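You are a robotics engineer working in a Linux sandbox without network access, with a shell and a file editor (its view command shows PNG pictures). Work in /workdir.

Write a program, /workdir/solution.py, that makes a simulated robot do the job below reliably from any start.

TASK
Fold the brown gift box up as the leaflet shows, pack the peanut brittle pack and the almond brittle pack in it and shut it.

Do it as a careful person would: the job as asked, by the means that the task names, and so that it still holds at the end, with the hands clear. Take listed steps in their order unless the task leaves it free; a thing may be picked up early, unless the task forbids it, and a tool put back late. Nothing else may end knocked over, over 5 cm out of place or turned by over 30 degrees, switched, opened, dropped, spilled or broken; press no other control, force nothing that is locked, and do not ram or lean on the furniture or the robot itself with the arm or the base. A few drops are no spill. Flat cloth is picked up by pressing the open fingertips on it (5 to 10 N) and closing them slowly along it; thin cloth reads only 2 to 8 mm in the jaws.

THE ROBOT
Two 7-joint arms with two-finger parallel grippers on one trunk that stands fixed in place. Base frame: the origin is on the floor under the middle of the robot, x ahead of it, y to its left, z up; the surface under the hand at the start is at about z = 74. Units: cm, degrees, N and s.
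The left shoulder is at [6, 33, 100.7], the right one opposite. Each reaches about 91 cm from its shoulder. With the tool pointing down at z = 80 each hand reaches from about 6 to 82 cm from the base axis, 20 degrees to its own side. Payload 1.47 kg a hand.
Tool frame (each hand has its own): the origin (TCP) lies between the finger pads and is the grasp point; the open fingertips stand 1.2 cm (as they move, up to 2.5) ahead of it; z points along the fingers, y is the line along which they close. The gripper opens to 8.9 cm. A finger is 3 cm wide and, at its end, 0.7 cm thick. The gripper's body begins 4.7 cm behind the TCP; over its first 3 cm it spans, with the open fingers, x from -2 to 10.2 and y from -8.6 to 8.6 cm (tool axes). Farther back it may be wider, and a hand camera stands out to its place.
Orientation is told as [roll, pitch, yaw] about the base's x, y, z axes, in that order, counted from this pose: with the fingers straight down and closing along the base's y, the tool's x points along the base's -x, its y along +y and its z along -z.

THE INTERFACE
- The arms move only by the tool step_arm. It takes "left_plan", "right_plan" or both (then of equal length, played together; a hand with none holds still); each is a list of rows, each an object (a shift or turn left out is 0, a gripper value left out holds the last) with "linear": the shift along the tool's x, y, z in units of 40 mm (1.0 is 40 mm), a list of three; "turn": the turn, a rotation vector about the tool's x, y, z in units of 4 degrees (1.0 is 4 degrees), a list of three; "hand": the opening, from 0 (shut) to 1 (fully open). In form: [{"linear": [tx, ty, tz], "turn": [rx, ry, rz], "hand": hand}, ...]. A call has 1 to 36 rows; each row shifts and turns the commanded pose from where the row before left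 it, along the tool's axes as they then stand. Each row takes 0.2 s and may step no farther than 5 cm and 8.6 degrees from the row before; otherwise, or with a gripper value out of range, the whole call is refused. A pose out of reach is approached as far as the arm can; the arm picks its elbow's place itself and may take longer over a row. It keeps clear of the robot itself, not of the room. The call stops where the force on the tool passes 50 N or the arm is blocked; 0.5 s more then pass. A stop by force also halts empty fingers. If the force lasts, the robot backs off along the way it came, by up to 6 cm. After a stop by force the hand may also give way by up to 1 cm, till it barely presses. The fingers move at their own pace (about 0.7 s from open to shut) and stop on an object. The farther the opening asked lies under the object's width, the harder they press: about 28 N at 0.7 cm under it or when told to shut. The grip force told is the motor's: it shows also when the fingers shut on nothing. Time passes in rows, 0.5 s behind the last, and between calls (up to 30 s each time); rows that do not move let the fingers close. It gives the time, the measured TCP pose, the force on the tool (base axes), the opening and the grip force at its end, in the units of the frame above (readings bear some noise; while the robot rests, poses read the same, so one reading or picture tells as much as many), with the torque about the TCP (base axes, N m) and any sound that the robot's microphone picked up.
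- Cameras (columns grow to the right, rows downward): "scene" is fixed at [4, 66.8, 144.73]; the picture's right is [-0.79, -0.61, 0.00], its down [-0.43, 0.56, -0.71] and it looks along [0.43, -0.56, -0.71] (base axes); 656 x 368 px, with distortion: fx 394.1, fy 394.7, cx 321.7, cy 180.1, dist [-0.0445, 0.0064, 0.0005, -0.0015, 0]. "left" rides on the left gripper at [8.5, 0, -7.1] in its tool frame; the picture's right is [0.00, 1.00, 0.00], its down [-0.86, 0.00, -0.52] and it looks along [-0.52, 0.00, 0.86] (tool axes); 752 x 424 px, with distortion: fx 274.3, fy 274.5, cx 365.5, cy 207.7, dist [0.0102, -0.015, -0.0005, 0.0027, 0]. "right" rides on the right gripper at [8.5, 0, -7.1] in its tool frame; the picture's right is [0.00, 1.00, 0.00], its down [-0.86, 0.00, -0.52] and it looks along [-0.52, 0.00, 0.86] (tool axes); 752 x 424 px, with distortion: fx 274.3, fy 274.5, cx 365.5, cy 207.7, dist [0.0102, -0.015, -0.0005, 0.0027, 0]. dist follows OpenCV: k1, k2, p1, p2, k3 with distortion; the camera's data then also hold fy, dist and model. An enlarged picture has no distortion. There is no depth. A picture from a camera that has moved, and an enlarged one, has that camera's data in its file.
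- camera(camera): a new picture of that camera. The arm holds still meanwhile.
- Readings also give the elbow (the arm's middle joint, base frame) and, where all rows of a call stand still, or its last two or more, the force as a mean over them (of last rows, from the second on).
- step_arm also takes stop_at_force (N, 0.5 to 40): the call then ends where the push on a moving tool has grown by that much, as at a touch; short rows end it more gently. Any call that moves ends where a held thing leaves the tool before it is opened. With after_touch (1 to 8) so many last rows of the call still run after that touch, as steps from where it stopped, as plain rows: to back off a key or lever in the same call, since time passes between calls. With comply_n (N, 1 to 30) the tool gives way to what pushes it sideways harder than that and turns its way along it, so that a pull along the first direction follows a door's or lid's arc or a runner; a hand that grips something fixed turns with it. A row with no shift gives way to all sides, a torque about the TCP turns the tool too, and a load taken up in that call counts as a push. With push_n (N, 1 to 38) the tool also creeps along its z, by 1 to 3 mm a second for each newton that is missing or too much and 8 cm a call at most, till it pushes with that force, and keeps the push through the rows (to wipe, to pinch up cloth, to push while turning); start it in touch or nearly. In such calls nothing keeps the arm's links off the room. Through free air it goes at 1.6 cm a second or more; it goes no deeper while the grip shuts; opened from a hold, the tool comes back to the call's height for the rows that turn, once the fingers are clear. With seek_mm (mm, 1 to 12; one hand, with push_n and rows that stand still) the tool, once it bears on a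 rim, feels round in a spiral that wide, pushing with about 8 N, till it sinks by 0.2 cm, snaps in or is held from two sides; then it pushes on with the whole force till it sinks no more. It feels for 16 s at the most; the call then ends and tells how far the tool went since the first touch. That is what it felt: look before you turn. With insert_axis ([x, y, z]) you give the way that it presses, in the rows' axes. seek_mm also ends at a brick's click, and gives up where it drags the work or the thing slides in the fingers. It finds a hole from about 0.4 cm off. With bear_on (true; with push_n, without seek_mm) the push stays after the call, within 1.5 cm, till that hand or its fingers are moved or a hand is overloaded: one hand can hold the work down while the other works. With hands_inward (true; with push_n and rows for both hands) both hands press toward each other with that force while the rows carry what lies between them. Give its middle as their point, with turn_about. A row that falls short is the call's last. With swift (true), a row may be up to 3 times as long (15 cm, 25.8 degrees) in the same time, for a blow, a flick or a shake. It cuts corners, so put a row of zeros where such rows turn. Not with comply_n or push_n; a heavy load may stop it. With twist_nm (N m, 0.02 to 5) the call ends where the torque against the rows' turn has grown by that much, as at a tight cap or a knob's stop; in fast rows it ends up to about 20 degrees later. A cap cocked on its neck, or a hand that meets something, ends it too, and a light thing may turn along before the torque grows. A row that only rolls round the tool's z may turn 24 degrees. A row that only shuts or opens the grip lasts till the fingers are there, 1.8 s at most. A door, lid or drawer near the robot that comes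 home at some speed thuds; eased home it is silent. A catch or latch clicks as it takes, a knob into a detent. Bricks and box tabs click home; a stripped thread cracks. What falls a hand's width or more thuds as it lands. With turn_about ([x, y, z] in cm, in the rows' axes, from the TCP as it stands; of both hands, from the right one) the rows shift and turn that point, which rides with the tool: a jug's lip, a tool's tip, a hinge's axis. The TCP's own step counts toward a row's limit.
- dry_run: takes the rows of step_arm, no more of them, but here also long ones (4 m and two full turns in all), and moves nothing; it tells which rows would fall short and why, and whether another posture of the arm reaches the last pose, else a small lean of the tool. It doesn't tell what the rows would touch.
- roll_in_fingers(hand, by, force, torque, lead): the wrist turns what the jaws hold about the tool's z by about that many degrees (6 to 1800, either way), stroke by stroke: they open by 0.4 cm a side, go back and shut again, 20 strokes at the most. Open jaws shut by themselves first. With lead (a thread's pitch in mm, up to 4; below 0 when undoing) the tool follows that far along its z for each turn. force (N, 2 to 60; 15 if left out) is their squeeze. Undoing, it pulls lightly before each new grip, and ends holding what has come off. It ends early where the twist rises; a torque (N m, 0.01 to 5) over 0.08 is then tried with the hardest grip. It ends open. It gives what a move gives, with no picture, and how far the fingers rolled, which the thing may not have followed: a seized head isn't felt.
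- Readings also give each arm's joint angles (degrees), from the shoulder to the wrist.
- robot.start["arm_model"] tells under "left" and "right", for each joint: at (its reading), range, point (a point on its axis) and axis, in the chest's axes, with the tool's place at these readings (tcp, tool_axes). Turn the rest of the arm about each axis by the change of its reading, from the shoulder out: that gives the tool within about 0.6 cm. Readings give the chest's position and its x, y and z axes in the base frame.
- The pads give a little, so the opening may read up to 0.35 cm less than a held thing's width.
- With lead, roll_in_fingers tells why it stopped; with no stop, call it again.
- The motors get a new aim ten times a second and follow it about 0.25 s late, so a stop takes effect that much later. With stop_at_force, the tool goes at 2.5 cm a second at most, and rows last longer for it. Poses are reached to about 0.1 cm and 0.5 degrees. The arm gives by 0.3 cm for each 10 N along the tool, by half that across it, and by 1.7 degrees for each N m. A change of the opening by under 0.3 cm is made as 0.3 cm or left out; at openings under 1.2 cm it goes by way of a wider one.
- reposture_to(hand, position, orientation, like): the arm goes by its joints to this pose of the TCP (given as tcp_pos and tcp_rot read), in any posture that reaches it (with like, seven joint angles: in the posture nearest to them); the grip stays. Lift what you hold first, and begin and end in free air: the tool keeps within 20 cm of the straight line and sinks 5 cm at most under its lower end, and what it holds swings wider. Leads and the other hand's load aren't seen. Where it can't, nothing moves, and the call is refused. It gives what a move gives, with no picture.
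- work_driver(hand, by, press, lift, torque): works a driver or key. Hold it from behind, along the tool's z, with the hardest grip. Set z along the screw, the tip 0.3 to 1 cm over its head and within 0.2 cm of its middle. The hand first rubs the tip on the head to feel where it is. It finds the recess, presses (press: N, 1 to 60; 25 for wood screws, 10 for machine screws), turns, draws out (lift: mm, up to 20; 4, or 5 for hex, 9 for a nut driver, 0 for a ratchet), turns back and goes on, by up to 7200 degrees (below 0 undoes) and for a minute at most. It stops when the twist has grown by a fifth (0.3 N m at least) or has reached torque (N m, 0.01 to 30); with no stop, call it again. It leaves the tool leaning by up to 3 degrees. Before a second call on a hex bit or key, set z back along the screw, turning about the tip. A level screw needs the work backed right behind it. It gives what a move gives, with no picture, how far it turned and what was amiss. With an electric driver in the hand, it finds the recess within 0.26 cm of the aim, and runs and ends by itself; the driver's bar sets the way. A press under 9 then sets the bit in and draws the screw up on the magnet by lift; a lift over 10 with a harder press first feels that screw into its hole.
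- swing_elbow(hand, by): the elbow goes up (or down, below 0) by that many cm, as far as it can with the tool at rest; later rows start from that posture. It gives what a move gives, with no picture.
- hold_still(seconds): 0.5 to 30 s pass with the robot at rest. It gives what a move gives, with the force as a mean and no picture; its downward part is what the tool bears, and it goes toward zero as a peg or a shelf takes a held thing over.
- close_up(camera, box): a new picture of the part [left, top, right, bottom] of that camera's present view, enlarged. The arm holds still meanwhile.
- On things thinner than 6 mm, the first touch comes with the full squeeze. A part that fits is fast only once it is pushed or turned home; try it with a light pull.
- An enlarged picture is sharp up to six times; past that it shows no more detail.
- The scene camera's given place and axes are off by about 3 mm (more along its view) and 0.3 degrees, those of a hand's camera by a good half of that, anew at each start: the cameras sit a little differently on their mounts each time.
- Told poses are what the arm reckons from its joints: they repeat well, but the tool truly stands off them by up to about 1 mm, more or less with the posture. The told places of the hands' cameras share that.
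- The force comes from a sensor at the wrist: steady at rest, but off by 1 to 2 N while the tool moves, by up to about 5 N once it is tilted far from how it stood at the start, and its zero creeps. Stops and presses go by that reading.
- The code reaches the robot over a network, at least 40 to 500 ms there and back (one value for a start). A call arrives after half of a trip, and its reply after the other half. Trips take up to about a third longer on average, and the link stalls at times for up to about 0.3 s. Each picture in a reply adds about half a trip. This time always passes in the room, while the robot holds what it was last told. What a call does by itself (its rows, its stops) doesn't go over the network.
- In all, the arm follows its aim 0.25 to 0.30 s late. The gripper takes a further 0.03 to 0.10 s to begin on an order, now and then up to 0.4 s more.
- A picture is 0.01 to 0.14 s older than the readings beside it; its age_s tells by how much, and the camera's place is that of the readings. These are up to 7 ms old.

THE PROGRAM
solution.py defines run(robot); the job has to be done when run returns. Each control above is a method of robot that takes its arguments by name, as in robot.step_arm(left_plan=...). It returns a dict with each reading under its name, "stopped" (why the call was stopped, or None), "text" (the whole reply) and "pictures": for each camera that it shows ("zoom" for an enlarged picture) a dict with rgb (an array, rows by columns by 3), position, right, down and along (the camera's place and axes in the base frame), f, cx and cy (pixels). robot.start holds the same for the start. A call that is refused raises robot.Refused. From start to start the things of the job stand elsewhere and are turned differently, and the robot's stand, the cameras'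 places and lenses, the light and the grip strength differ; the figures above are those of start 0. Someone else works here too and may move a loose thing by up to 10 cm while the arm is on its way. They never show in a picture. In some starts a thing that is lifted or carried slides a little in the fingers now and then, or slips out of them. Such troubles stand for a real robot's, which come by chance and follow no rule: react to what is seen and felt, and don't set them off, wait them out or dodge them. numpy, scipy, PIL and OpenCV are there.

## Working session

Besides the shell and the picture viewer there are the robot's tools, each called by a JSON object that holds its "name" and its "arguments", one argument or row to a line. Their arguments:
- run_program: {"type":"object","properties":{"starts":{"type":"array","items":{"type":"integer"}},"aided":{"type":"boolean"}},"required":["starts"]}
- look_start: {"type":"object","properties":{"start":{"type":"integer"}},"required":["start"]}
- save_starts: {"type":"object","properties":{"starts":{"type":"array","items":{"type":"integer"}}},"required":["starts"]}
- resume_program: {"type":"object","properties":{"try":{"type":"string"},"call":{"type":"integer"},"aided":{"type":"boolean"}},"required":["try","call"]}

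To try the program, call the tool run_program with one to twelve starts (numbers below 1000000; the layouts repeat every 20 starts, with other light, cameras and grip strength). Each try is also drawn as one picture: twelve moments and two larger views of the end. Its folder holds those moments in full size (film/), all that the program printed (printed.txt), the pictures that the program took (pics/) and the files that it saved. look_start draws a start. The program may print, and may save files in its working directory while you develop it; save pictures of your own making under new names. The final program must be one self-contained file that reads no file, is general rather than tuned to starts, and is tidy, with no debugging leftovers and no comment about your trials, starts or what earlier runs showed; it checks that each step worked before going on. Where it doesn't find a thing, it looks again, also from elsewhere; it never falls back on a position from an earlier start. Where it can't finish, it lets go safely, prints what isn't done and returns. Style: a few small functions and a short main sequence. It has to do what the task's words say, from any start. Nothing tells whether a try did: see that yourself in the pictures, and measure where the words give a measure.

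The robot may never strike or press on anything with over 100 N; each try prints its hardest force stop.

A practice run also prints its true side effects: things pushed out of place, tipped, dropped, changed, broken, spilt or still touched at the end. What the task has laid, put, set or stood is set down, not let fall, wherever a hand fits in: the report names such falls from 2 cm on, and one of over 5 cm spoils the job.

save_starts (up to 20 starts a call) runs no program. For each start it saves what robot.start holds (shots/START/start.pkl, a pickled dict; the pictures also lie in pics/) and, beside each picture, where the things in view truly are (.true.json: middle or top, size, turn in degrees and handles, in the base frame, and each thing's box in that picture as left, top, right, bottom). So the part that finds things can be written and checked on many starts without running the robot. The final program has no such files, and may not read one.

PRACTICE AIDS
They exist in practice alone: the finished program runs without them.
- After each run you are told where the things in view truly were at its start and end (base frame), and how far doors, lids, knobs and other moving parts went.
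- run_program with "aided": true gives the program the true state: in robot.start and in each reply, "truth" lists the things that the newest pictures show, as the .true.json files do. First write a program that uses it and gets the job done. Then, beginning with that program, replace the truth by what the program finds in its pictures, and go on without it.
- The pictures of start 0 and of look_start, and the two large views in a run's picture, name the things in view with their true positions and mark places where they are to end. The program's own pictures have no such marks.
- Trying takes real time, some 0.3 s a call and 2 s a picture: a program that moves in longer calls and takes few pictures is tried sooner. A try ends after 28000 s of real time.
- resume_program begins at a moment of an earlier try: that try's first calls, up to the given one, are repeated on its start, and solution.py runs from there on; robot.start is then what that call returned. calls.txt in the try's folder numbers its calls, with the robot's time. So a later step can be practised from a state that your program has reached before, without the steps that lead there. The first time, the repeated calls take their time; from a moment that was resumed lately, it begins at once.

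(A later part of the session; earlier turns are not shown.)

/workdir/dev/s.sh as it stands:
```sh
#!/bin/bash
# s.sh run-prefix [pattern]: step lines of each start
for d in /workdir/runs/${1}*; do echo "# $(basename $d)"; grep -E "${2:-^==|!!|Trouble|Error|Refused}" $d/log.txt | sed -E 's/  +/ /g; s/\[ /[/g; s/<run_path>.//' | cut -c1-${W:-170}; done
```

{"name": "resume_program", "arguments": {
  "try": "runs/073_start0",
  "call": 252,
  "aided": true
}}

```text
start 0: the program ran to its end; ended at 930 s after 248 calls; force stops 0; side effects: none; picture: runs/077_start0/film.png
truly, at the start (base frame, cm): brown gift box middle [40.0, 13.7, 74.1], turned 7.0 degrees; peanut brittle pack middle [53.2, -29.4, 75.7], turned 146.0 degrees; brown gift box inside top [39.9, 13.8, 74.3], turned 7.0 degrees; almond brittle pack middle [45.4, -24.2, 75.7], turned 146.0 degrees; brown gift box right side middle [50.8, 15.1, 74.1], turned to 0.0 degrees (shut 90.0, open 0.0); brittle board middle [49.3, -26.8, 74.4], turned 146.0 degrees; brown gift box front wall middle [41.2, 3.8, 74.1], turned to -0.0 degrees (shut 90.0, open 0.0); brown gift box right front ear middle [52.1, 5.0, 74.1], turned to -0.0 degrees (shut 90.0, open 0.0); brown gift box wall top middle [41.6, 1.3, 74.1], turned to -0.0 degrees (shut 90.0, open 0.0); brown gift box inner wall middle [41.9, -1.3, 74.1], turned to 0.0 degrees (shut 90.0, open 0.0); brown gift box back wall middle [38.7, 23.5, 74.1], turned to -0.0 degrees (shut 90.0, open 0.0); brown gift box right back ear middle [49.5, 24.8, 74.1], turned to 0.0 degrees (shut 90.0, open 0.0); brown gift box left side middle [29.1, 12.3, 74.1], turned to 0.0 degrees (shut 90.0, open 0.0); brown gift box left front ear middle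 [30.5, 2.2, 74.1], turned to -0.0 degrees (shut 90.0, open 0.0); brown gift box left back ear middle [27.9, 22.1, 74.1], turned to 0.0 degrees (shut 90.0, open 0.0); brown gift box lid middle [37.5, 32.8, 74.1], turned to 0.0 degrees (shut 90.0, open 0.0)
truly, at the end (base frame, cm): brown gift box middle [46.1, 11.7, 74.1], turned 0.0 degrees; peanut brittle pack middle [53.2, -29.4, 75.7], turned 146.0 degrees; brown gift box inside top [46.1, 11.9, 74.3], turned 0.0 degrees; almond brittle pack middle [45.4, -24.2, 75.7], turned 146.0 degrees; brown gift box wall top middle [46.2, 4.3, 78.7], turned to 89.4 degrees (shut 90.0, open 0.0); brown gift box front wall middle [46.2, 4.0, 76.4], turned to 89.4 degrees (shut 90.0, open 0.0); brown gift box inner wall middle [46.2, 4.7, 76.4], turned to 89.7 degrees (shut 90.0, open 0.0); brown gift box lid middle [46.1, 30.9, 75.8], turned to 9.2 degrees (shut 90.0, open 0.0); brown gift box right back ear middle [52.2, 18.8, 76.4], turned to 94.2 degrees (shut 90.0, open 0.0); brown gift box left back ear middle [40.0, 18.7, 76.4], turned to 95.8 degrees (shut 90.0, open 0.0); brown gift box back wall middle [46.1, 21.6, 74.3], turned to 2.6 degrees (shut 90.0, open 0.0); brown gift box lid flap middle [46.1, 39.7, 77.3], turned to -11.5 degrees (shut 90.0, open 0.0); brown gift box right lid wing middle [56.0, 31.2, 75.9], turned to 0.0 degrees (shut 90.0, open 0.0); brown gift box left lid wing middle [36.2, 31.1, 75.9], turned to 0.0 degrees (shut 90.0, open 0.0); brown gift box right side middle [54.8, 11.7, 76.4], turned to 90.0 degrees (shut 90.0, open 0.0); brown gift box left side middle [37.5, 11.7, 76.4], turned to 89.2 degrees (shut 90.0, open 0.0)
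truly, parts that move: brown gift box right side turns from 90 (shut) to 0 (open) degrees: 0 at the start, 0 to 90 on the way, 90 at the end; brown gift box front wall turns from 90 (shut) to 0 (open) degrees: -0 at the start, -0 to 90.6 on the way, 89.4 at the end; brown gift box right front ear turns from 90 (shut) to 0 (open) degrees: -0 at the start, -0 to 90.9 on the way, 90 at the end; brown gift box wall top turns from 90 (shut) to 0 (open) degrees: -0 at the start, -0 to 89.5 on the way, 89.4 at the end; brown gift box inner wall turns from 90 (shut) to 0 (open) degrees: 0 at the start, 0 to 89.7 on the way, 89.7 at the end; brown gift box back wall turns from 90 (shut) to 0 (open) degrees: -0 at the start, -0.7 to 23.1 on the way, 2.6 at the end; brown gift box right back ear turns from 90 (shut) to 0 (open) degrees: 0 at the start, 0 to 157.8 on the way, 94.2 at the end; brown gift box left side turns from 90 (shut) to 0 (open) degrees: 0 at the start, 0 to 89.3 on the way, 89.2 at the end
FAILED fold_back Trouble('the back wall did not rise')
```

```bash
cd /workdir && dev/s.sh 077 '!!|Trouble|Error|Refused|table from|ears out|lid held|laid|^up|^under.*w0'
```

```text
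# 077_start0
under l 0 1 0 w0.0 | BW=1 L=18
up 0 l 0 1 0 w0.0 | BW=8 FW=90 L=29 box=46.1,11.3,0,1
up 0 l -3 28 20 w0.0 | BW=0 FW=91 L=37 LF=0 box=46.5,10.1,0
up 15 l 3 9 7 w0.0 | L=51 LF=-23
up 30 l 0 1 -1 w0.0 | BW=15 L=50 LF=-6 box=46.4,10.7,0,1
up 50 l 0 1 0 w0.0 | BW=23 L=62
up 70 l 0 1 0 w0.0 | L=85 box=46.4,10.7,0
up 91 l 0 1 1 w0.0 | BW=22 L=106
lid held l 0 1 0 w0.0 | BW=21 L=108
 table from [12.5] l 0 0 0 w0.0 | BW=8 L=57 LFE=91 RFE=91
laid l 1 0 11 w0.0 | BW=0 L=0 LF=0
 ears out []
under l 0 0 0 w0.0 | 
up 0 l -1 0 0 w0.0 | BW=7 L=32
up 0 l -1 0 0 w0.0 | L=37 LF=-16 box=46.3,10.8,0
up 15 l 0 0 0 w0.0 | BW=11 L=42 LF=-15
up 30 l 0 1 -1 w0.0 | BW=13 L=54
up 50 l 0 0 -1 w0.0 | BW=16 L=71
up 70 l -1 1 0 w0.0 | BW=18 L=90 box=46.3,10.8,1
up 91 l 0 1 0 w0.0 | BW=22 L=108
lid held l 0 1 0 w0.0 | BW=20 L=109
 table from [12.5] l 0 0 0 w0.0 | BW=7 FW=90 L=57 LFE=90
laid l 1 0 12 w0.0 | BW=0 L=0 LF=0 box=46.3,10.9,1
 ears out []
under l 0 0 0 w0.0 | 
up 0 l -1 0 -1 w0.0 | BW=7 L=32
up 0 l 0 0 0 w0.0 | BW=6 L=41 LF=-30
up 15 l 0 0 0 w0.0 | BW=10 L=44 LF=-27
up 30 l 0 0 -1 w0.0 | BW=13 L=54
up 50 l 0 0 -1 w0.0 | BW=16 L=71
up 70 l 0 0 0 w0.0 | BW=18 L=91
up 91 l 0 1 0 w0.0 | BW=22 FW=91 L=107 box=46.3,10.9,1,2
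lid held l 0 1 0 w0.0 | 
 table from [13.0] l 0 0 0 w0.0 | BW=8 FW=90 L=54 RFE=90 box=46.3,11,1
laid l 0 0 13 w0.0 | BW=0 L=0 LF=0
 ears out []
 raise Trouble(trouble)
Trouble: the back wall did not rise
```

```bash
cd /workdir; cat dev/core.py dev/main.py
```

```text
"""Fold the gift box up as its leaflet shows, put the two brittle packs in and shut it.

Places on the box are (u, v, z) in cm from the middle of its floor: u along the front wall, v toward the lid, z up.
Creases spring back, so each flap is folded well beyond the angle at which it is to stay.
"""
import re
from collections import namedtuple

import cv2
import numpy as np
from scipy.ndimage import map_coordinates
from scipy.spatial.transform import Rotation

U, V, UP = np.eye(3)
DOWN = np.diag([-1.0, 1.0, -1.0])
TABLE, CARD = 74.0, 0.3
FULL, HALF = 8.87, 4.4


class Trouble(Exception):
    """A step could not be done."""


def attempts(trouble, count=3):
    """Count the tries at something, and give up when they run out."""
    yield from range(count)
    raise Trouble(trouble)


# ---- Geometry

def vec(*values):
    return np.array(values, float)


def turn(axis, degrees):
    return Rotation.from_euler(axis, degrees, degrees=True).as_matrix()


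def tool(yaw, roll=0.0, pitch=0.0):
    """Fingers down, turned by yaw, then the hand leant toward -y (roll) and +x (pitch)."""
    return turn('y', pitch) @ turn('x', roll) @ turn('z', yaw) @ DOWN


def leaning(axes, toward, degrees):
    return Rotation.from_rotvec(np.cross(UP, toward) * degrees, degrees=True).as_matrix() @ axes


def arc(hinge, start, toward, radii, angles):
    """Points round a crease."""
    return [hinge + r * (start * np.cos(a) + toward * np.sin(a)) for r, a in np.broadcast(radii, np.radians(angles))]


def tip_reach(width):
    """How far the fingertips stand ahead of the TCP at this opening."""
    return np.sqrt(30.25 - (width / 2 - 0.89) ** 2) - 2.98


class Frame:
    """A place and heading on the table."""

    def __init__(self, x, y, yaw):
        self.origin, self.yaw, self.axes = vec(x, y, TABLE), yaw, turn('z', yaw)

    def point(self, p):
        return self.origin + np.asarray(p, float) @ self.axes.T

    def local(self, p):
        return (np.asarray(p, float) - self.origin) @ self.axes

    def is_near(self, other, distance=0.8, degrees=3):
        return bool(other) and (np.linalg.norm(self.origin - other.origin) < distance
                                and abs((self.yaw - other.yaw + 180) % 360 - 180) < degrees)

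    def pose(self, tip, axes, width, pad=(0, 0, 0)):
        """The TCP pose that puts the fingertips' middle, or the edge of the pad facing `pad`, at tip."""
        across = axes[:, 1] * np.sign(axes[:, 1] @ pad) * width / 2
        return self.point(np.asarray(tip, float) + across - axes[:, 2] * tip_reach(width)), self.axes @ axes


# ---- The arms

class Hand:
    """One arm, with the pose that it was last told."""

    def __init__(self, robot, side):
        self.robot, self.side, self.reply, self.other = robot, side, robot.start, None
        self.aim = self.measured()
        self.zero, self.camera_error = vec(0, 0, 0), vec(0, 0, 0)
        self.pinning, self.clicks = False, 0

    def call(self, control, **arguments):
        self.reply = control(**arguments)
        self.clicks += ''.join(re.findall('heard:.*', self.reply['text'])).count('click')
        log(self)  #D

    def read(self, name):
        return np.array(self.reply[f'{self.side}_{name}'], float)

    def measured(self):
        return self.read('tcp_pos'), turn('xyz', self.read('tcp_rot')) @ DOWN

    def route(self, poses, step, swing):
        """The poses, filled in so that each is one row from the one before."""
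        route, (p, axes) = [], self.aim
        for goal, goal_axes in poses:
            twist = Rotation.from_matrix(axes.T @ goal_axes).as_rotvec()
            n = int(max(np.linalg.norm(goal - p) / step, np.degrees(np.linalg.norm(twist)) / swing) - 1e-6) + 1
            route += [(p + (goal - p) * i / n, axes @ Rotation.from_rotvec(twist * i / n).as_matrix())
                      for i in range(1, n + 1)]
            p, axes = goal, goal_axes
        return route

    def move(self, *poses, step=3.5, swing=7.0, width=None, settle=0, carrying=False, **options):
        """Go through the poses; tell whether the last was reached. Losing a touched thing stops only a carry."""
        route = self.route(poses, step, swing)
        route += [route[-1] if route else self.aim] * settle
        while route:
            part = route[:36]
            rows = [{'linear': ((q - p) @ axes / 4).tolist(),
                     'turn': (Rotation.from_matrix(axes.T @ after).as_rotvec(degrees=True) / 4).tolist()}
                    for (p, axes), (q, after) in zip([self.aim] + part, part)]
            if width is not None:
                rows = [dict(row, hand=min(width / FULL, 1.0)) for row in rows]
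            self.call(self.robot.step_arm, **{self.side + '_plan': rows}, **options)
            why = self.reply['stopped'] or ''
            if not why and 'out of reach' not in self.reply['text']:
                self.aim, route = part[-1], route[36:]
                continue
            self.aim = self.measured()
            self.other.resume(self.reply)
            if carrying or 'left the tool' not in why:
                return False
            route = self.route(route[max(int(re.search(r'row (\d+)', why)[1]) - 2, 0):], step, swing)
        return True

    def resume(self, reply):
        """A stop of the other arm slackens this one too: take up the old pose again."""
        self.reply, before = reply, self.aim
        self.aim = self.measured()
        if np.linalg.norm(before[0] - self.aim[0]) > 0.3:
            self.move(before, step=1)

    def swing_to(self, pose, yaw):
        """Go by the joints, elbow up, to a pose in free air; yaw tells how the wrist is to be wound."""
        p, axes = pose
        sign = 1 if self.side == 'left' else -1
        bearing = np.degrees(np.arctan2(33 - sign * p[1], p[0] - 6))
        like = vec(bearing, 15, 0, 110, 0, 80, np.clip(bearing - 180 + sign * yaw, -170, 170))
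        angles = Rotation.from_matrix(axes @ DOWN).as_euler('xyz', degrees=True)
        self.call(self.robot.reposture_to, hand=self.side, position=p.tolist(), orientation=angles.tolist(),
                  like=like.tolist())
        self.aim = self.measured()
        self.move(pose)

    def shift(self, *by, **options):
        return self.move((self.aim[0] + by, self.aim[1]), **options)

    def back_off(self, distance, **options):
        self.shift(*(-distance * self.aim[1][:, 2]), **options)

    def grip(self, width):
        self.move(width=width, settle=4)
        return float(self.read('grip_width'))

    def wait(self, seconds):
        self.call(self.robot.hold_still, seconds=seconds)

    def tare(self):
        self.move(settle=3)
        self.zero = self.read('ft_force')

    def push(self):
        """The force that the tool puts on what it touches."""
        return self.zero - self.read('ft_force')

    def give(self):
        """How far the tool yields for each newton, as a matrix: a little in each joint and a little all round."""
        model, spin, offset, lines = self.robot.start['arm_model'][self.side], np.eye(3), np.zeros(3), []
        for axis, point, by in zip(model['axis'], model['point'], self.read('joint angles') - model['at']):
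            axis, point = spin @ axis, spin @ point + offset
            lines.append((axis, point))
            step = Rotation.from_rotvec(axis * by, degrees=True).as_matrix()
            spin, offset = step @ spin, step @ (offset - point) + point
        levers = np.array([np.cross(axis, spin @ model['tcp'] + offset - point) for axis, point in lines])
        return 12e-6 * levers.T @ levers + 0.018 * np.eye(3)

    def touch(self, way, most, force=2.0, step=0.12):
        """Creep along way, by at most that far, until the tool meets something."""
        for _ in np.arange(0, most, step):
            if self.push() @ way > force:
                return True
            self.shift(*(way * step), settle=2)
        return self.push() @ way > force

    def bear(self, force, rounds=3):
        """Make the tool, which is in touch, push with this force; less where the arm would bend too far."""
        for _ in range(rounds):
            bent = self.aim[0] - self.measured()[0] + self.give() @ (force - self.push())
            goal = force * min(1, 3.2 / np.linalg.norm(bent))
            if np.linalg.norm(goal - self.push()) > 0.8 + 0.05 * np.linalg.norm(goal):
                self.shift(*(self.give() @ (goal - self.push())), step=0.4, settle=2)
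        return np.linalg.norm(goal - self.push()) < 2.5 + 0.15 * np.linalg.norm(goal)

    def pin(self, box, at, axes, force, low=None, width=6):
        """Press the spread fingertips down on the box; tell whether they hold it."""
        low = low or CARD + abs(axes[2, 0]) * 1.5
        self.move(box.pose((*at, low + 7), axes, width), width=width)
        self.move(box.pose((*at, low + 0.6), axes, width))
        self.tare()
        self.pinning = True
        self.move(box.pose((*at, low), axes, width), step=0.4, settle=1)
        return self.touch(-UP, 0.8) and self.bear(-force * UP)

    def unpin(self):
        if self.pinning:
            self.pinning = False
            self.bear(-8 * UP, rounds=1)
            self.shift(*(self.give() @ UP * 16), step=0.5)
            self.back_off(9)


# ---- The steps

ASIDE = vec(46, -26)


def lay_out(left, right, box):
    """slide the flat box to where both hands reach it"""
    for _ in attempts('the flat box did not slide into place', 14):
        right.unpin()
        hover(right, ASIDE)
        box, view = survey(left, BLANK)
        edge = board_edge(view, box)
        y = max(19, edge + 22.5)
        goal = Frame(48 - (y - 19) / 2, y, 1)
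        if not goal.is_near(box, 1.5, 4):
            drag(left, box, goal, edge)
            continue
        calibrate(left, box)
        right.swing_to(box.pose((0, -14, 18), tool(90, 33), 6), -270)
        box = hold(right, left, box, BLANK, (0, -3), 33, 30)
        if goal.is_near(box, 3, 6):
            return box


def fold_sides(left, right, box):
    """fold the sides up"""
    for side in (1, -1):
        fold_flap(left, right, box, Flap(vec(side * 8.6, 2.5, 0), side * U, 4.45), 150, 76, 10)
        box, _ = survey(left, OPEN, box)
    return box


def fold_ears(left, right, box):
    """fold the ears in"""
    fold_ear_pair(left, box, 1)
    left.swing_to(box.pose((0, 14, 20), tool(270, -35), 6), 270)
    if not left.pin(box, (0, 1.5), tool(270, -35), 20):
        raise Trouble('the box could not be held down')
    right.unpin()
    fold_ear_pair(right, box, -1)
    return box


def fold_front(left, right, box):
    """roll the front wall over the ears till its tabs click"""
    heard = left.clicks + right.clicks
    for _ in attempts('the tabs did not click'):
        right.swing_to(box.pose((0, -16, 20), tool(90), HALF), -270)
        for side in (1, -1):
            nudge(right, box, side)
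        raise_front(right, left, box)
        left.bear(box.axes @ V * 3 - 28 * UP)
        roll_front(right, box)
        pinch_front(right, box)
        press_front(right, box)
        if left.clicks + right.clicks >= heard + 2:
            return box


def slide_tray(left, right, box):
    """draw the tray to where both hands reach its lid"""
    goal = Frame(46, box.origin[1] - 7, 0)
    at = lambda frame, z: frame.pose((0, -7.27, z), tool(180), 1)
    for _ in attempts('the tray did not slide into place'):
        right.unpin()
        right.move(at(box, 8), width=4, settle=1)
        right.move(at(box, 2))
        right.grip(0.8); show(right,'pinch')
        left.unpin()
        left.move(box.pose((0, 23, 20), tool(270), 6))
        right.move(at(goal, 2), step=0.8, swing=2, settle=1); show(right,'slid')
        right.grip(3)
        right.move(at(goal, 9), goal.pose((0, -12, 13), tool(90, 25), 6))
        box = hold_tray(right, left, goal, TRAY)
        if goal.is_near(box, 3, 8):
            return box


def fold_back(left, right, box):
    """fold the back wall up with the lid"""
    for _ in attempts('the back wall did not rise'):
        left.swing_to(box.pose((0, 30, 20), tool(270), 0), 270)
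        lift_lid(left, box, 17.9)
        raise_lid(left, box, 17.9)
        if is_raised(left, box):
            return box
        lay_lid(left, box)
        left.unpin()
        fold_ear_pair(left, box, 1)


def fold_lid_flaps(left, right, box):
    """fold the lid's wings and tuck in"""
    lay_lid(left, box)
    right.unpin()
    right.move(box.pose((0, 12, 14), tool(90, 33), 6))
    if not right.pin(box, (0, 16.6), tool(90, 33), 30):
        raise Trouble('the lid could not be held down')
    left.unpin()
    box, _ = survey(left, BACK, box, 30)
    for side in (1, -1):
        fold_flap(left, right, box, Flap(vec(side * 8.2, 22.2, 0), side * U, 3.65), 163, 82, 4)
    fold_flap(left, right, box, Flap(26.4 * V, V, 3.7), 100, 38, 0.5, force=16)
    right.unpin()
    right.move(box.pose((0, 8, 16), tool(90, 33), 6), box.pose((0, -12, 14), tool(90, 25), 6))
    return box


def open_lid(left, right, box):
    """stand the lid up again"""
    for _ in attempts('the lid did not rise'):
        box = hold_tray(right, left, box, RIM)
        left.swing_to(box.pose((0, 32, 22), tool(270), 0), 270)
        raise_lid(left, box, 14.35)
        if is_raised(left, box):
            right.unpin()
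            return box


def put_packs_in(left, right, box):
    """put the peanut and the almond brittle in"""
    side = 1
    for colour in (red, green):
        spot = ASIDE
        for _ in attempts('a pack could not be put in', 7):
            pack = find_pack(right, colour, spot)
            box, _ = survey(left, RIM, box, 26)
            u, v, _ = box.local(pack.point(corners(PACK))).T
            print('  in box', box.local(pack.origin)[:2], round(pack.yaw - box.yaw, 1))  #D
            if max(abs(u)) < 7.5 and max(abs(v - 0.6)) < 6.5:
                break
            spot = pack.origin
            if pick(right, pack, colour):
                put_in(right, left, box, 3.45 * side)
                spot = box.point(-7 * V)
        side = -np.sign(u.mean())
    return box


def shut(left, right, box):
    """shut the lid"""
    for _ in attempts('the lid did not stay down'):
        right.swing_to(box.pose((0, -14, 18), tool(90, 25), 6), -270)
        box = hold_tray(right, left, box, RIM)
        shut_lid(left, right, box)
        hover(right, ASIDE)
        left.wait(5); show(left,'rest')
        if is_shut(left, box):
            return box


STEPS = [lay_out, fold_sides, fold_ears, fold_front, slide_tray, fold_back, fold_lid_flaps, open_lid, put_packs_in, shut]


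def let_go(hand):
    """Take a hand gently off whatever it holds or presses, and lift it clear."""
    if hand.pinning:
        hand.unpin()
    elif hand.aim[0][2] < TABLE + 12:
        hand.grip(hand.read('grip_width') + 1.2)
    hand.shift(0, 0, max(TABLE + 24 - hand.aim[0][2], 0), step=1.5)


def run(robot):
    left, right, box = Hand(robot, 'left'), Hand(robot, 'right'), None
    left.other, right.other = right, left
    for done, step in enumerate(STEPS):
        try:
            box = step(left, right, box)
        except (Trouble, robot.Refused) as trouble:
            print(f'Stopped: {trouble}. Not done:', '; '.join(step.__doc__ for step in STEPS[done:]))
            let_go(left)
            let_go(right)
            return
    print('The box is folded, packed and shut.')
```

```bash
cd /workdir; cat dev/fold.py
```

```text
# ---- Handling the card

Flap = namedtuple('Flap', 'hinge out length')


def drag(hand, box, goal, edge):
    """Slide the flat blank under the fingertips. It turns only while it slides, and half as far as they do."""
    by = np.clip((goal.yaw - box.yaw + 180) % 360 - 180, -45, 45)
    swept = np.vstack([corners(BLANK) @ turn('z', box.yaw + by * t).T for t in np.linspace(0, 1.2, 7)])
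    spot = vec(min(max(goal.origin[0], 20 - swept[:, 0].min()), 69 - swept[:, 0].max()),
               max(goal.origin[1], edge + 4.5 - swept[:, 1].min()), TABLE)
    x, y, _ = box.origin + 1.15 * (spot - box.origin)
    turns = np.linspace(0, 1.9 * by, int(abs(by) * 1.3) + 3)
    path = [Frame(x + 1.5 * np.cos(i * np.pi / 4), y + 1.5 * np.sin(i * np.pi / 4), box.yaw + a)
            for i, a in enumerate(turns)] + [Frame(x, y, box.yaw + turns[-1])]
    if hand.pin(box, (0, 0), tool(180 - by - box.yaw), 7, width=FULL):
        tcp, axes = box.local(hand.aim[0]), box.axes.T @ hand.aim[1]
        hand.move(*[(f.point(tcp), f.axes @ axes) for f in path], step=1.5, settle=2); show(hand,'dragged')
    hand.unpin()


def hold(hand, eye, box, shape, at, lean, force, low=None):
    """Pin the box with one hand while the other watches that it is still there; give its frame."""
    for _ in attempts('the box could not be held down'):
        hand.unpin()
        box, _ = survey(eye, shape, box)
        hand.move(box.pose((*at, 12), tool(90, lean), 6), width=6)
        if box.is_near(locate(glance(eye), shape, box)) and hand.pin(box, at, tool(90, lean), force, low):
            seen = locate(glance(eye), shape, box); show(hand,'pinned')
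            if box.is_near(seen):
                return seen


def hold_tray(hand, eye, box, shape):
    """Pin the tray by the top of its front wall."""
    return hold(hand, eye, box, shape, (0, -8.5), 25, 20, 4.4)


def prise(hand, holder, box, flap, axes, force, angle=34):
    """Bend a flat flap up a little, by the friction of a pad on its edge; tell how far off its place it lay."""
    hinge, out, length = flap
    edge, way, angles = hinge + out * length, box.axes @ -out, np.linspace(4, angle, 9)
    at = lambda gap, height: box.pose(edge + gap * out + height * UP, axes, FULL, -out)
    for force in force * vec(1, 1.1, 1.25):
        holder.bear(-36 * UP - way * force / 2)
        hand.move(at(0.6, 7), width=FULL)
        hand.move(at(0.6, 0.6))
        hand.tare()
        hand.move(at(0.6, 0.05), step=0.4, settle=1)
        hand.touch(-UP, 0.8, force=1.5, step=0.1)
        hand.shift(*(way * 0.65), step=0.3, settle=1)
        hand.touch(way, 1.2, force=5, step=0.2)
        hand.bear(way * force - 2.5 * UP)
        off, give = (at(0, 0)[0] - hand.measured()[0]) @ way, hand.give()
        start = hand.aim[0] - give @ (way * force - 1.5 * UP)
        pushes = np.add(arc(0, -out, -UP, force, angles), arc(0, UP, -out, 16 / length, angles))
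        hand.move(*[(start + box.axes @ (p - edge) + give @ box.axes @ push, hand.aim[1])
                    for p, push in zip(arc(hinge, out, UP, length, angles), pushes)], step=1.5); show(hand,'flick %.2f' % off)
        held = hand.push() @ way > force / 2
        hand.move(at(0.9, 0.55 * length), step=1.5); show(hand,'off')
        if abs(off) > 0.8:
            break
        if held:
            return off
    return 0


def turn_over(hand, box, flap, axes, angle, seconds):
    """Get a fingertip under a raised flap, push it over to this angle and let it spring back."""
    def at(beyond, angles):
        tips = arc(flap.hinge + 0.25 * UP, flap.out, UP, flap.length + np.array(beyond), angles)
        return [box.pose(tip, axes, HALF, -flap.out) for tip in tips]
    hand.move(*at(1.5, 25), width=HALF, settle=2)
    hand.move(*at([0.8, 0], 0))
    hand.move(*at([-0.45, -0.6, -0.75, -0.95, -1.15, -1.35], [4, 10, 18, 29, 45, 60]), step=flap.length / 6); show(hand,'under')
    hand.move(*at(-1.35, np.linspace(75, angle, 5)), settle=1)
    goal = hand.aim[0]
    for _ in range(2):
        hand.shift(*(goal - hand.measured()[0]), step=0.4, settle=1)
    hand.wait(seconds); show(hand,'held')
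    hand.move(*at([-1.2, -1.2, -1, 0], np.linspace(angle, 45, 5)[1:]))
    hand.shift(0, 0, 6)


def fold_flap(hand, holder, box, flap, over, least, seconds, force=14):
    """Fold a flap over so far that it springs back to no less than `least` degrees, and look that it did."""
    sideways, seen = abs(flap.out @ U), 0
    yaw, above = 180 + 90 * sideways, flap.hinge + 1.4 * flap.out + 5.5 * V
    axes = leaning(tool(yaw), flap.out, 3.3)
    for attempt in attempts('a flap did not stay up'):
        hand.swing_to(box.pose(above + 20 * UP, axes, FULL), yaw)
        hand.move(box.pose(above + 12 * UP, axes, FULL))
        if seen < 30:
            off = prise(hand, holder, box, flap._replace(hinge=flap.hinge - 1.9 * sideways * V), axes, force)
            flap = flap._replace(hinge=flap.hinge + off * flap.out)
        turn_over(hand, box, flap, axes, over + 3 * attempt * (seen >= 30), seconds)
        holder.bear(-20 * UP)
        seen = angle_seen(hand, box, flap)
        if seen >= least:
            return


def fold_ear(hand, box, side, end, axes):
    """Push an ear round its crease with one finger, then squeeze it toward its side, which the other one backs."""
    hinge, out, inward = vec(side * 8.75, end * 7.33, 2.0), end * V, -side * U
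    width, gap = 5.8, 1.9 if end > 0 else 2.2
    corner, angles = out * 1.5 * abs(out @ axes[:, 0]), range(0, 121, 15)
    tips = [p + corner - n * CARD / 2 - inward * 0.7 * (n @ inward > 0.2)
            for p, n in zip(arc(hinge, out, inward, 3.9, angles), arc(0, inward, -out, 1, angles))]
    path = [box.pose(tip, axes, width, -inward) for tip in [hinge - 4 * inward + 5.4 * out] + tips]
    hand.move((path[0][0] - 6 * path[0][1][:, 2], path[0][1]), width=width)
    hand.move(path[0])
    hand.move(*path[1:], step=0.9)
    hand.move(box.pose(hinge - out * 3 - inward * CARD / 2, axes, gap, inward), width=gap, step=0.8, settle=1)
    hand.wait(3); show(hand,'ear held')
    hand.move(path[-1], width=width, settle=1)
    hand.back_off(6, settle=1); show(hand,'ear rest')


def fold_ear_pair(hand, box, end):
    """Fold the two ears at one end in, until the table shows wherever they could stick out."""
    yaw, sides = 180 + 90 * end, (1, -1)
    outside = lambda side: [box.point([(side * u, end * v, 3.3) for v in (9.5, 10, 10.5)]) for u in np.arange(8.6, 12, 0.3)]
    for _ in attempts('an ear did not fold in'):
        axes = tool(yaw, -15 * end)
        hand.swing_to(box.pose((0, end * 14, 20), axes, FULL), 270 * end)
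        for side in sides:
            fold_ear(hand, box, side, end, axes)
        view = look(hand, box.point(end * 11 * V), yaw=360 - yaw)
        sides = [side for side in sides if not all(map(view.is_bare, outside(side)))]
        print('  ears out', sides)  #D
        if not sides:
            return


def nudge(hand, box, side):
    """Push a side upright once more."""
    at = lambda u, z: box.pose((side * u, -4.5, z), tool(90), HALF, -side * U)
    hand.move(at(10.3, 8), width=HALF)
    hand.move(at(10.3, 3), at(8.55, 3), settle=2)
    hand.move(at(10.3, 3), at(10.3, 8), step=1); show(hand,'nudged')


def raise_front(hand, holder, box):
    """Lift the front wall, with its top and the inner wall still in line, against the ears."""
    at = lambda out, z, lean: box.pose((0, -7.65 - out, z), leaning(tool(180), -V, lean), HALF, V)
    hand.move(box.pose((0, -15, 12), tool(180), FULL))
    prise(hand, holder, box, Flap(-12.5 * V, -V, 4.45), leaning(tool(180), -V, 3.3), 14, 48)
    hand.move(at(10.5, 2.5, 10), width=HALF, settle=1)
    hand.move(at(10, 0.35, 10))
    rise = [(6.3 * np.cos(np.radians(a)), 6.3 * np.sin(np.radians(a)), 40 - a / 4) for a in (30, 40, 55, 70, 85, 95)]
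    hand.move(*[at(*p) for p in [(9.1, 0.4, 10), (8.2, 1.2, 20), (7.1, 1.8, 30), (5.9, 2.2, 35)] + rise], step=0.7); show(hand,'raised')
    hand.wait(1)
    hand.move(at(3, 6, 15), at(6, 5, 15), at(6, 11, 10)); show(hand,'front')


def roll_front(hand, box):
    """With shut jaws: tip the inner wall over, press the wall's top level, and swing the inner wall down."""
    at = lambda out, z: box.pose((0, -6.15 - out, z), tool(90), 0)
    hand.move(at(10.5, 12), width=0)
    hand.move(at(10.5, 6.5))
    hand.tare()
    hand.move(at(6, 7.5), at(2.5, 8.3), at(0.8, 7.6), at(0.2, 6.4), at(0.4, 5.5), at(0.6, 5), step=0.6); show(hand,'tipped')
    for force in (18, 30):
        hand.bear(box.axes @ V * 1.5 - force * UP, rounds=2); show(hand,'level')
    hand.move(at(0.2, 3.8), at(-1.6, 4), at(-3.4, 3.9), at(-3.5, 2.6), at(-3, 1.5), at(-2.3, 1), step=0.5); show(hand,'swung')
    hand.move(at(-3, 1.8), at(-3, 9)); show(hand,'rolled')


def pinch_front(hand, box):
    """Hold the front wall up with one finger, turn the inner wall down with the other, and squeeze them together."""
    def go(out, z, lean, width, **options):
        hand.move(box.pose((0, -7.65 - out, z), leaning(tool(180), -V, lean), width, V), width=width, **options)
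    go(5, 10, 20, 7)
    go(4.5, 3, 35, 7)
    go(2.3, 3.3, 35, 7, step=1)
    go(0.2, 3.7, 35, 7, step=0.7)
    go(0.2, 3.7, 35, 4.4, settle=2)
    for z, lean, width in [(3.7, 15, 4.1), (3.4, 0, 4.1), (2.3, 0, 3.6), (1.3, 0, 3.1),
                           (0.6, 0, 2.6), (0.6, 0, 2.0), (0.6, 0, 1.4), (0.6, 0, 0.5)]:
        go(0.2, z, lean, width, step=0.4, swing=4, settle=1)
    hand.wait(3); show(hand,'pinch %.1f' % hand.read('grip_force'))
    for z, lean in [(0.9, 6), (0.6, -6), (0.9, 8), (0.6, -6), (0.9, 8), (0.6, 0)]:
        if hand.read('grip_width') > 1.2:
            go(0.2, z, lean, 0.5, swing=2, settle=2); show(hand,'rock %d' % lean)
    hand.grip(3.5); show(hand,'open')
    hand.shift(0, 0, 9)


def press_front(hand, box):
    """Press on the wall's top, so that the inner wall's tabs go home."""
    hand.move(box.pose((0, -7.3, 8), tool(180), 0), width=0, settle=2)
    hand.move(box.pose((0, -7.3, 5.3), tool(180), 0), step=1)
    hand.tare()
    hand.touch(-UP, 1.2)
    for force in (20, 30):
        hand.bear(-force * UP); show(hand,'press')
    hand.bear(-3 * UP, rounds=1)
    hand.shift(0, 0, 4)


def heel(box, v, z, lean):
    """The pose of shut jaws that lean back over the lid, with the fingertips' front edge at (v, z)."""
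    axes = tool(270, -lean)
    return box.pose(vec(0, v, z) + 1.5 * axes[:, 0], axes, 0)


def on_lid(wall, lid, reach):
    """The (v, z) of the lid's outer face this far from its crease, with the back wall and the lid folded so far."""
    a, b = np.radians([wall, wall + lid])
    return vec(7.65 + 4.55 * np.cos(a) + reach * np.cos(b) + 0.15 * np.sin(b),
               0.15 + 4.55 * np.sin(a) + reach * np.sin(b) - 0.15 * np.cos(b))


def lift_lid(hand, box, length):
    """Bend the lid up off the table a little, by the friction of the shut jaws on its far edge."""
    far = 12.2 + length
    hand.move(heel(box, far + 4, 8, -1), width=0)
    hand.move(heel(box, far + 4, 0.5, -1))
    hand.tare()
    hand.touch(-UP, 1.2, force=1.5, step=0.15)
    hand.shift(*(box.axes @ vec(0, -3.6, 0.04)), step=0.7, settle=2)
    hand.touch(box.axes @ -V, 2, force=5.5, step=0.15)
    slack = ((hand.aim[0] - heel(box, far, 0, -1)[0]) @ box.axes)[1:]
    for bend in range(10, 41, 10):
        hand.move(heel(box, *(on_lid(0, bend, length) + slack * (1, 1 + bend / 20)), -1), step=0.7); show(hand,'bend%d'%bend)
    hand.move(heel(box, far + 4, 10, 5), step=1); show(hand,'lifted %.2f' % slack[0])


def raise_lid(hand, box, length):
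    """Get deep under the lid and push it up, sliding outward along it, so that the back wall is what bends."""
    far = 12.2 + length
    hand.move(heel(box, far + 4, 8, 25), width=0)
    hand.move(heel(box, far + 3, 1.5, 25), heel(box, far - 1.5, 1.5, 25), heel(box, far - 4, 2, 35), step=1, swing=4); show(hand,'under')
    for wall, lid, reach, lean in [(0, 42, length - 6, 52), (0, 45, 7.5, 52), (15, 40, 8.2, 52), (30, 36, 9, 48),
                                   (50, 33, 9.8, 42), (70, 33, 10.3, 35), (91, 33, 10.6, 35)]:
        hand.move(heel(box, *on_lid(wall, lid, reach), lean), step=0.8, swing=4); show(hand,'up %d' % wall, 'right')
    hand.wait(3); show(hand,'lid held')
    hand.move(heel(box, 8, 14, 35), heel(box, 16, 12, 35), heel(box, 27, 12, 35), step=1.5)


def lay_lid(hand, box):
    """Tip the raised lid back and hold it down on the table."""
    at = lambda v, z: heel(box, v - 3, z, 0)
    hand.swing_to(at(32, 26), 270)
    hand.move(at(10, 26), at(9, 18), width=0)
    tips = arc(7.65 * V + CARD * UP, V, UP, 17.5, [77, 70, 57, 50, 37, 30, 22, 15, 12, 5])
    hand.move(*[at(v, z) for _, v, z in tips], step=1.5)
    hand.tare()
    hand.pinning = True
    hand.move(at(25.15, 0.6), step=0.5)
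    hand.touch(-UP, 1, force=4)
    hand.bear(-12 * UP)
    hand.wait(5); show(hand,'laid')


def shut_lid(hand, guide, box):
    """One hand folds the lid down while the other, from holding the front wall, steers the tuck in behind it."""
    def push(*keys):
        hand.move(*[heel(box, *on_lid(wall, lid, reach), lean) for wall, lid, reach, lean in keys], step=0.6, swing=3); show(hand,str(keys[-1]))
    upright = lambda v, z: box.pose((0, v - 1.5, z), tool(90), 6)
    hand.swing_to(box.pose((0, 32, 26), tool(270), 0), 270)
    hand.move(heel(box, 27, 14, 35), width=0)
    hand.move(heel(box, 26, 5.5, 45), heel(box, 15, 5.5, 45), step=1.5)
    push((55, 20, 3.3, 42), (75, 25, 3.6, 32), (88, 28, 3.8, 25), (91, 38, 4, 20))
    push((91, 48, 4.3, 20), (91, 58, 4.6, 20), (91, 69, 5, 15))
    guide.bear(-5 * UP, rounds=1)
    guide.move(box.pose((0, -10, 5.5), tool(90, 25), 6), upright(-10, 6.8), step=0.8, swing=4)
    guide.tare()
    guide.move(upright(-9, 6.7), upright(-8.2, 6.3), upright(-7.4, 5.7), upright(-6.45, 5.1), step=0.4, settle=1); show(guide,'in')
    guide.touch(-UP, 0.8)
    guide.bear(-8 * UP, rounds=1); show(guide,'hold')
    push((91, 75, 5.1, 10), (91, 80, 5.2, 6))
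    guide.move(upright(-6.6, 5.1), upright(-8, 5.3), step=0.5)
    push((91, 86, 5.3, 3), (91, 92, 5.3, 0))
    hand.shift(0, 0, 12, step=0.8); show(hand,'off')
    guide.unpin()


# ---- Handling the packs

def pick(hand, pack, colour):
    """Take a pack gently across its width, if it is still where it was seen; tell whether it is held."""
    at = lambda z: pack.pose((0, 0, z), tool(90), 7.4)
    hand.swing_to(at(14), pack.yaw - 270)
    hand.move(at(9), width=7.4, settle=2)
    seen, score = search(glance(hand), colour, PACK, [pack.yaw], 1.8)
    print('  near', (seen.origin - pack.origin)[:2], round(score, 2))  #D
    if score < 0.2 or not pack.is_near(seen, 1.6):
        return False
    if hand.move(at(1.4), step=1, stop_at_force=6):
        hand.tare()
        hand.touch(-UP, 1.8, step=0.2)
        hand.shift(0, 0, 0.9)
        if hand.grip(4.7) > 4.8 and hand.read('grip_force') > 4:
            show(hand,'grasp %.2f %.1f' % (hand.read('grip_width'), hand.read('grip_force')))  #D
            return True
    hand.grip(7.4)
    hand.move(at(9))
    return False


def set_down(hand, most):
    """Lower a held pack until it rests, and let go of it."""
    hand.tare()
    hand.touch(-UP, most, step=0.15); show(hand,'down')
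    hand.grip(6.1)
    hand.shift(0, 0, 10, step=1.5)


def put_in(hand, eye, box, u):
    """Carry a held pack low to the box, lift it over the front wall and set it down on the floor."""
    at = lambda v, z: box.pose((u, v, z), tool(90), 5.2)
    carry = lambda *poses: hand.move(*poses, step=1.5, swing=6, carrying=True) and hand.read('grip_force') > 4
    height = 4.1 if box.local(hand.aim[0])[1] < -15 else 6.4
    held = carry((vec(*hand.aim[0][:2], at(0, height)[0][2]), hand.aim[1]), at(-15, height)); show(hand,'carried %.1f' % hand.read('grip_force'))
    box = locate(glance(eye), RIM, box)
    if held and box:
        carry(at(-15, 6.4), at(0.1, 6.4), at(0.1, 2.7))
    set_down(hand, hand.aim[0][2] - TABLE - tip_reach(5.2) if hand.read('grip_force') > 4 else 0)
```

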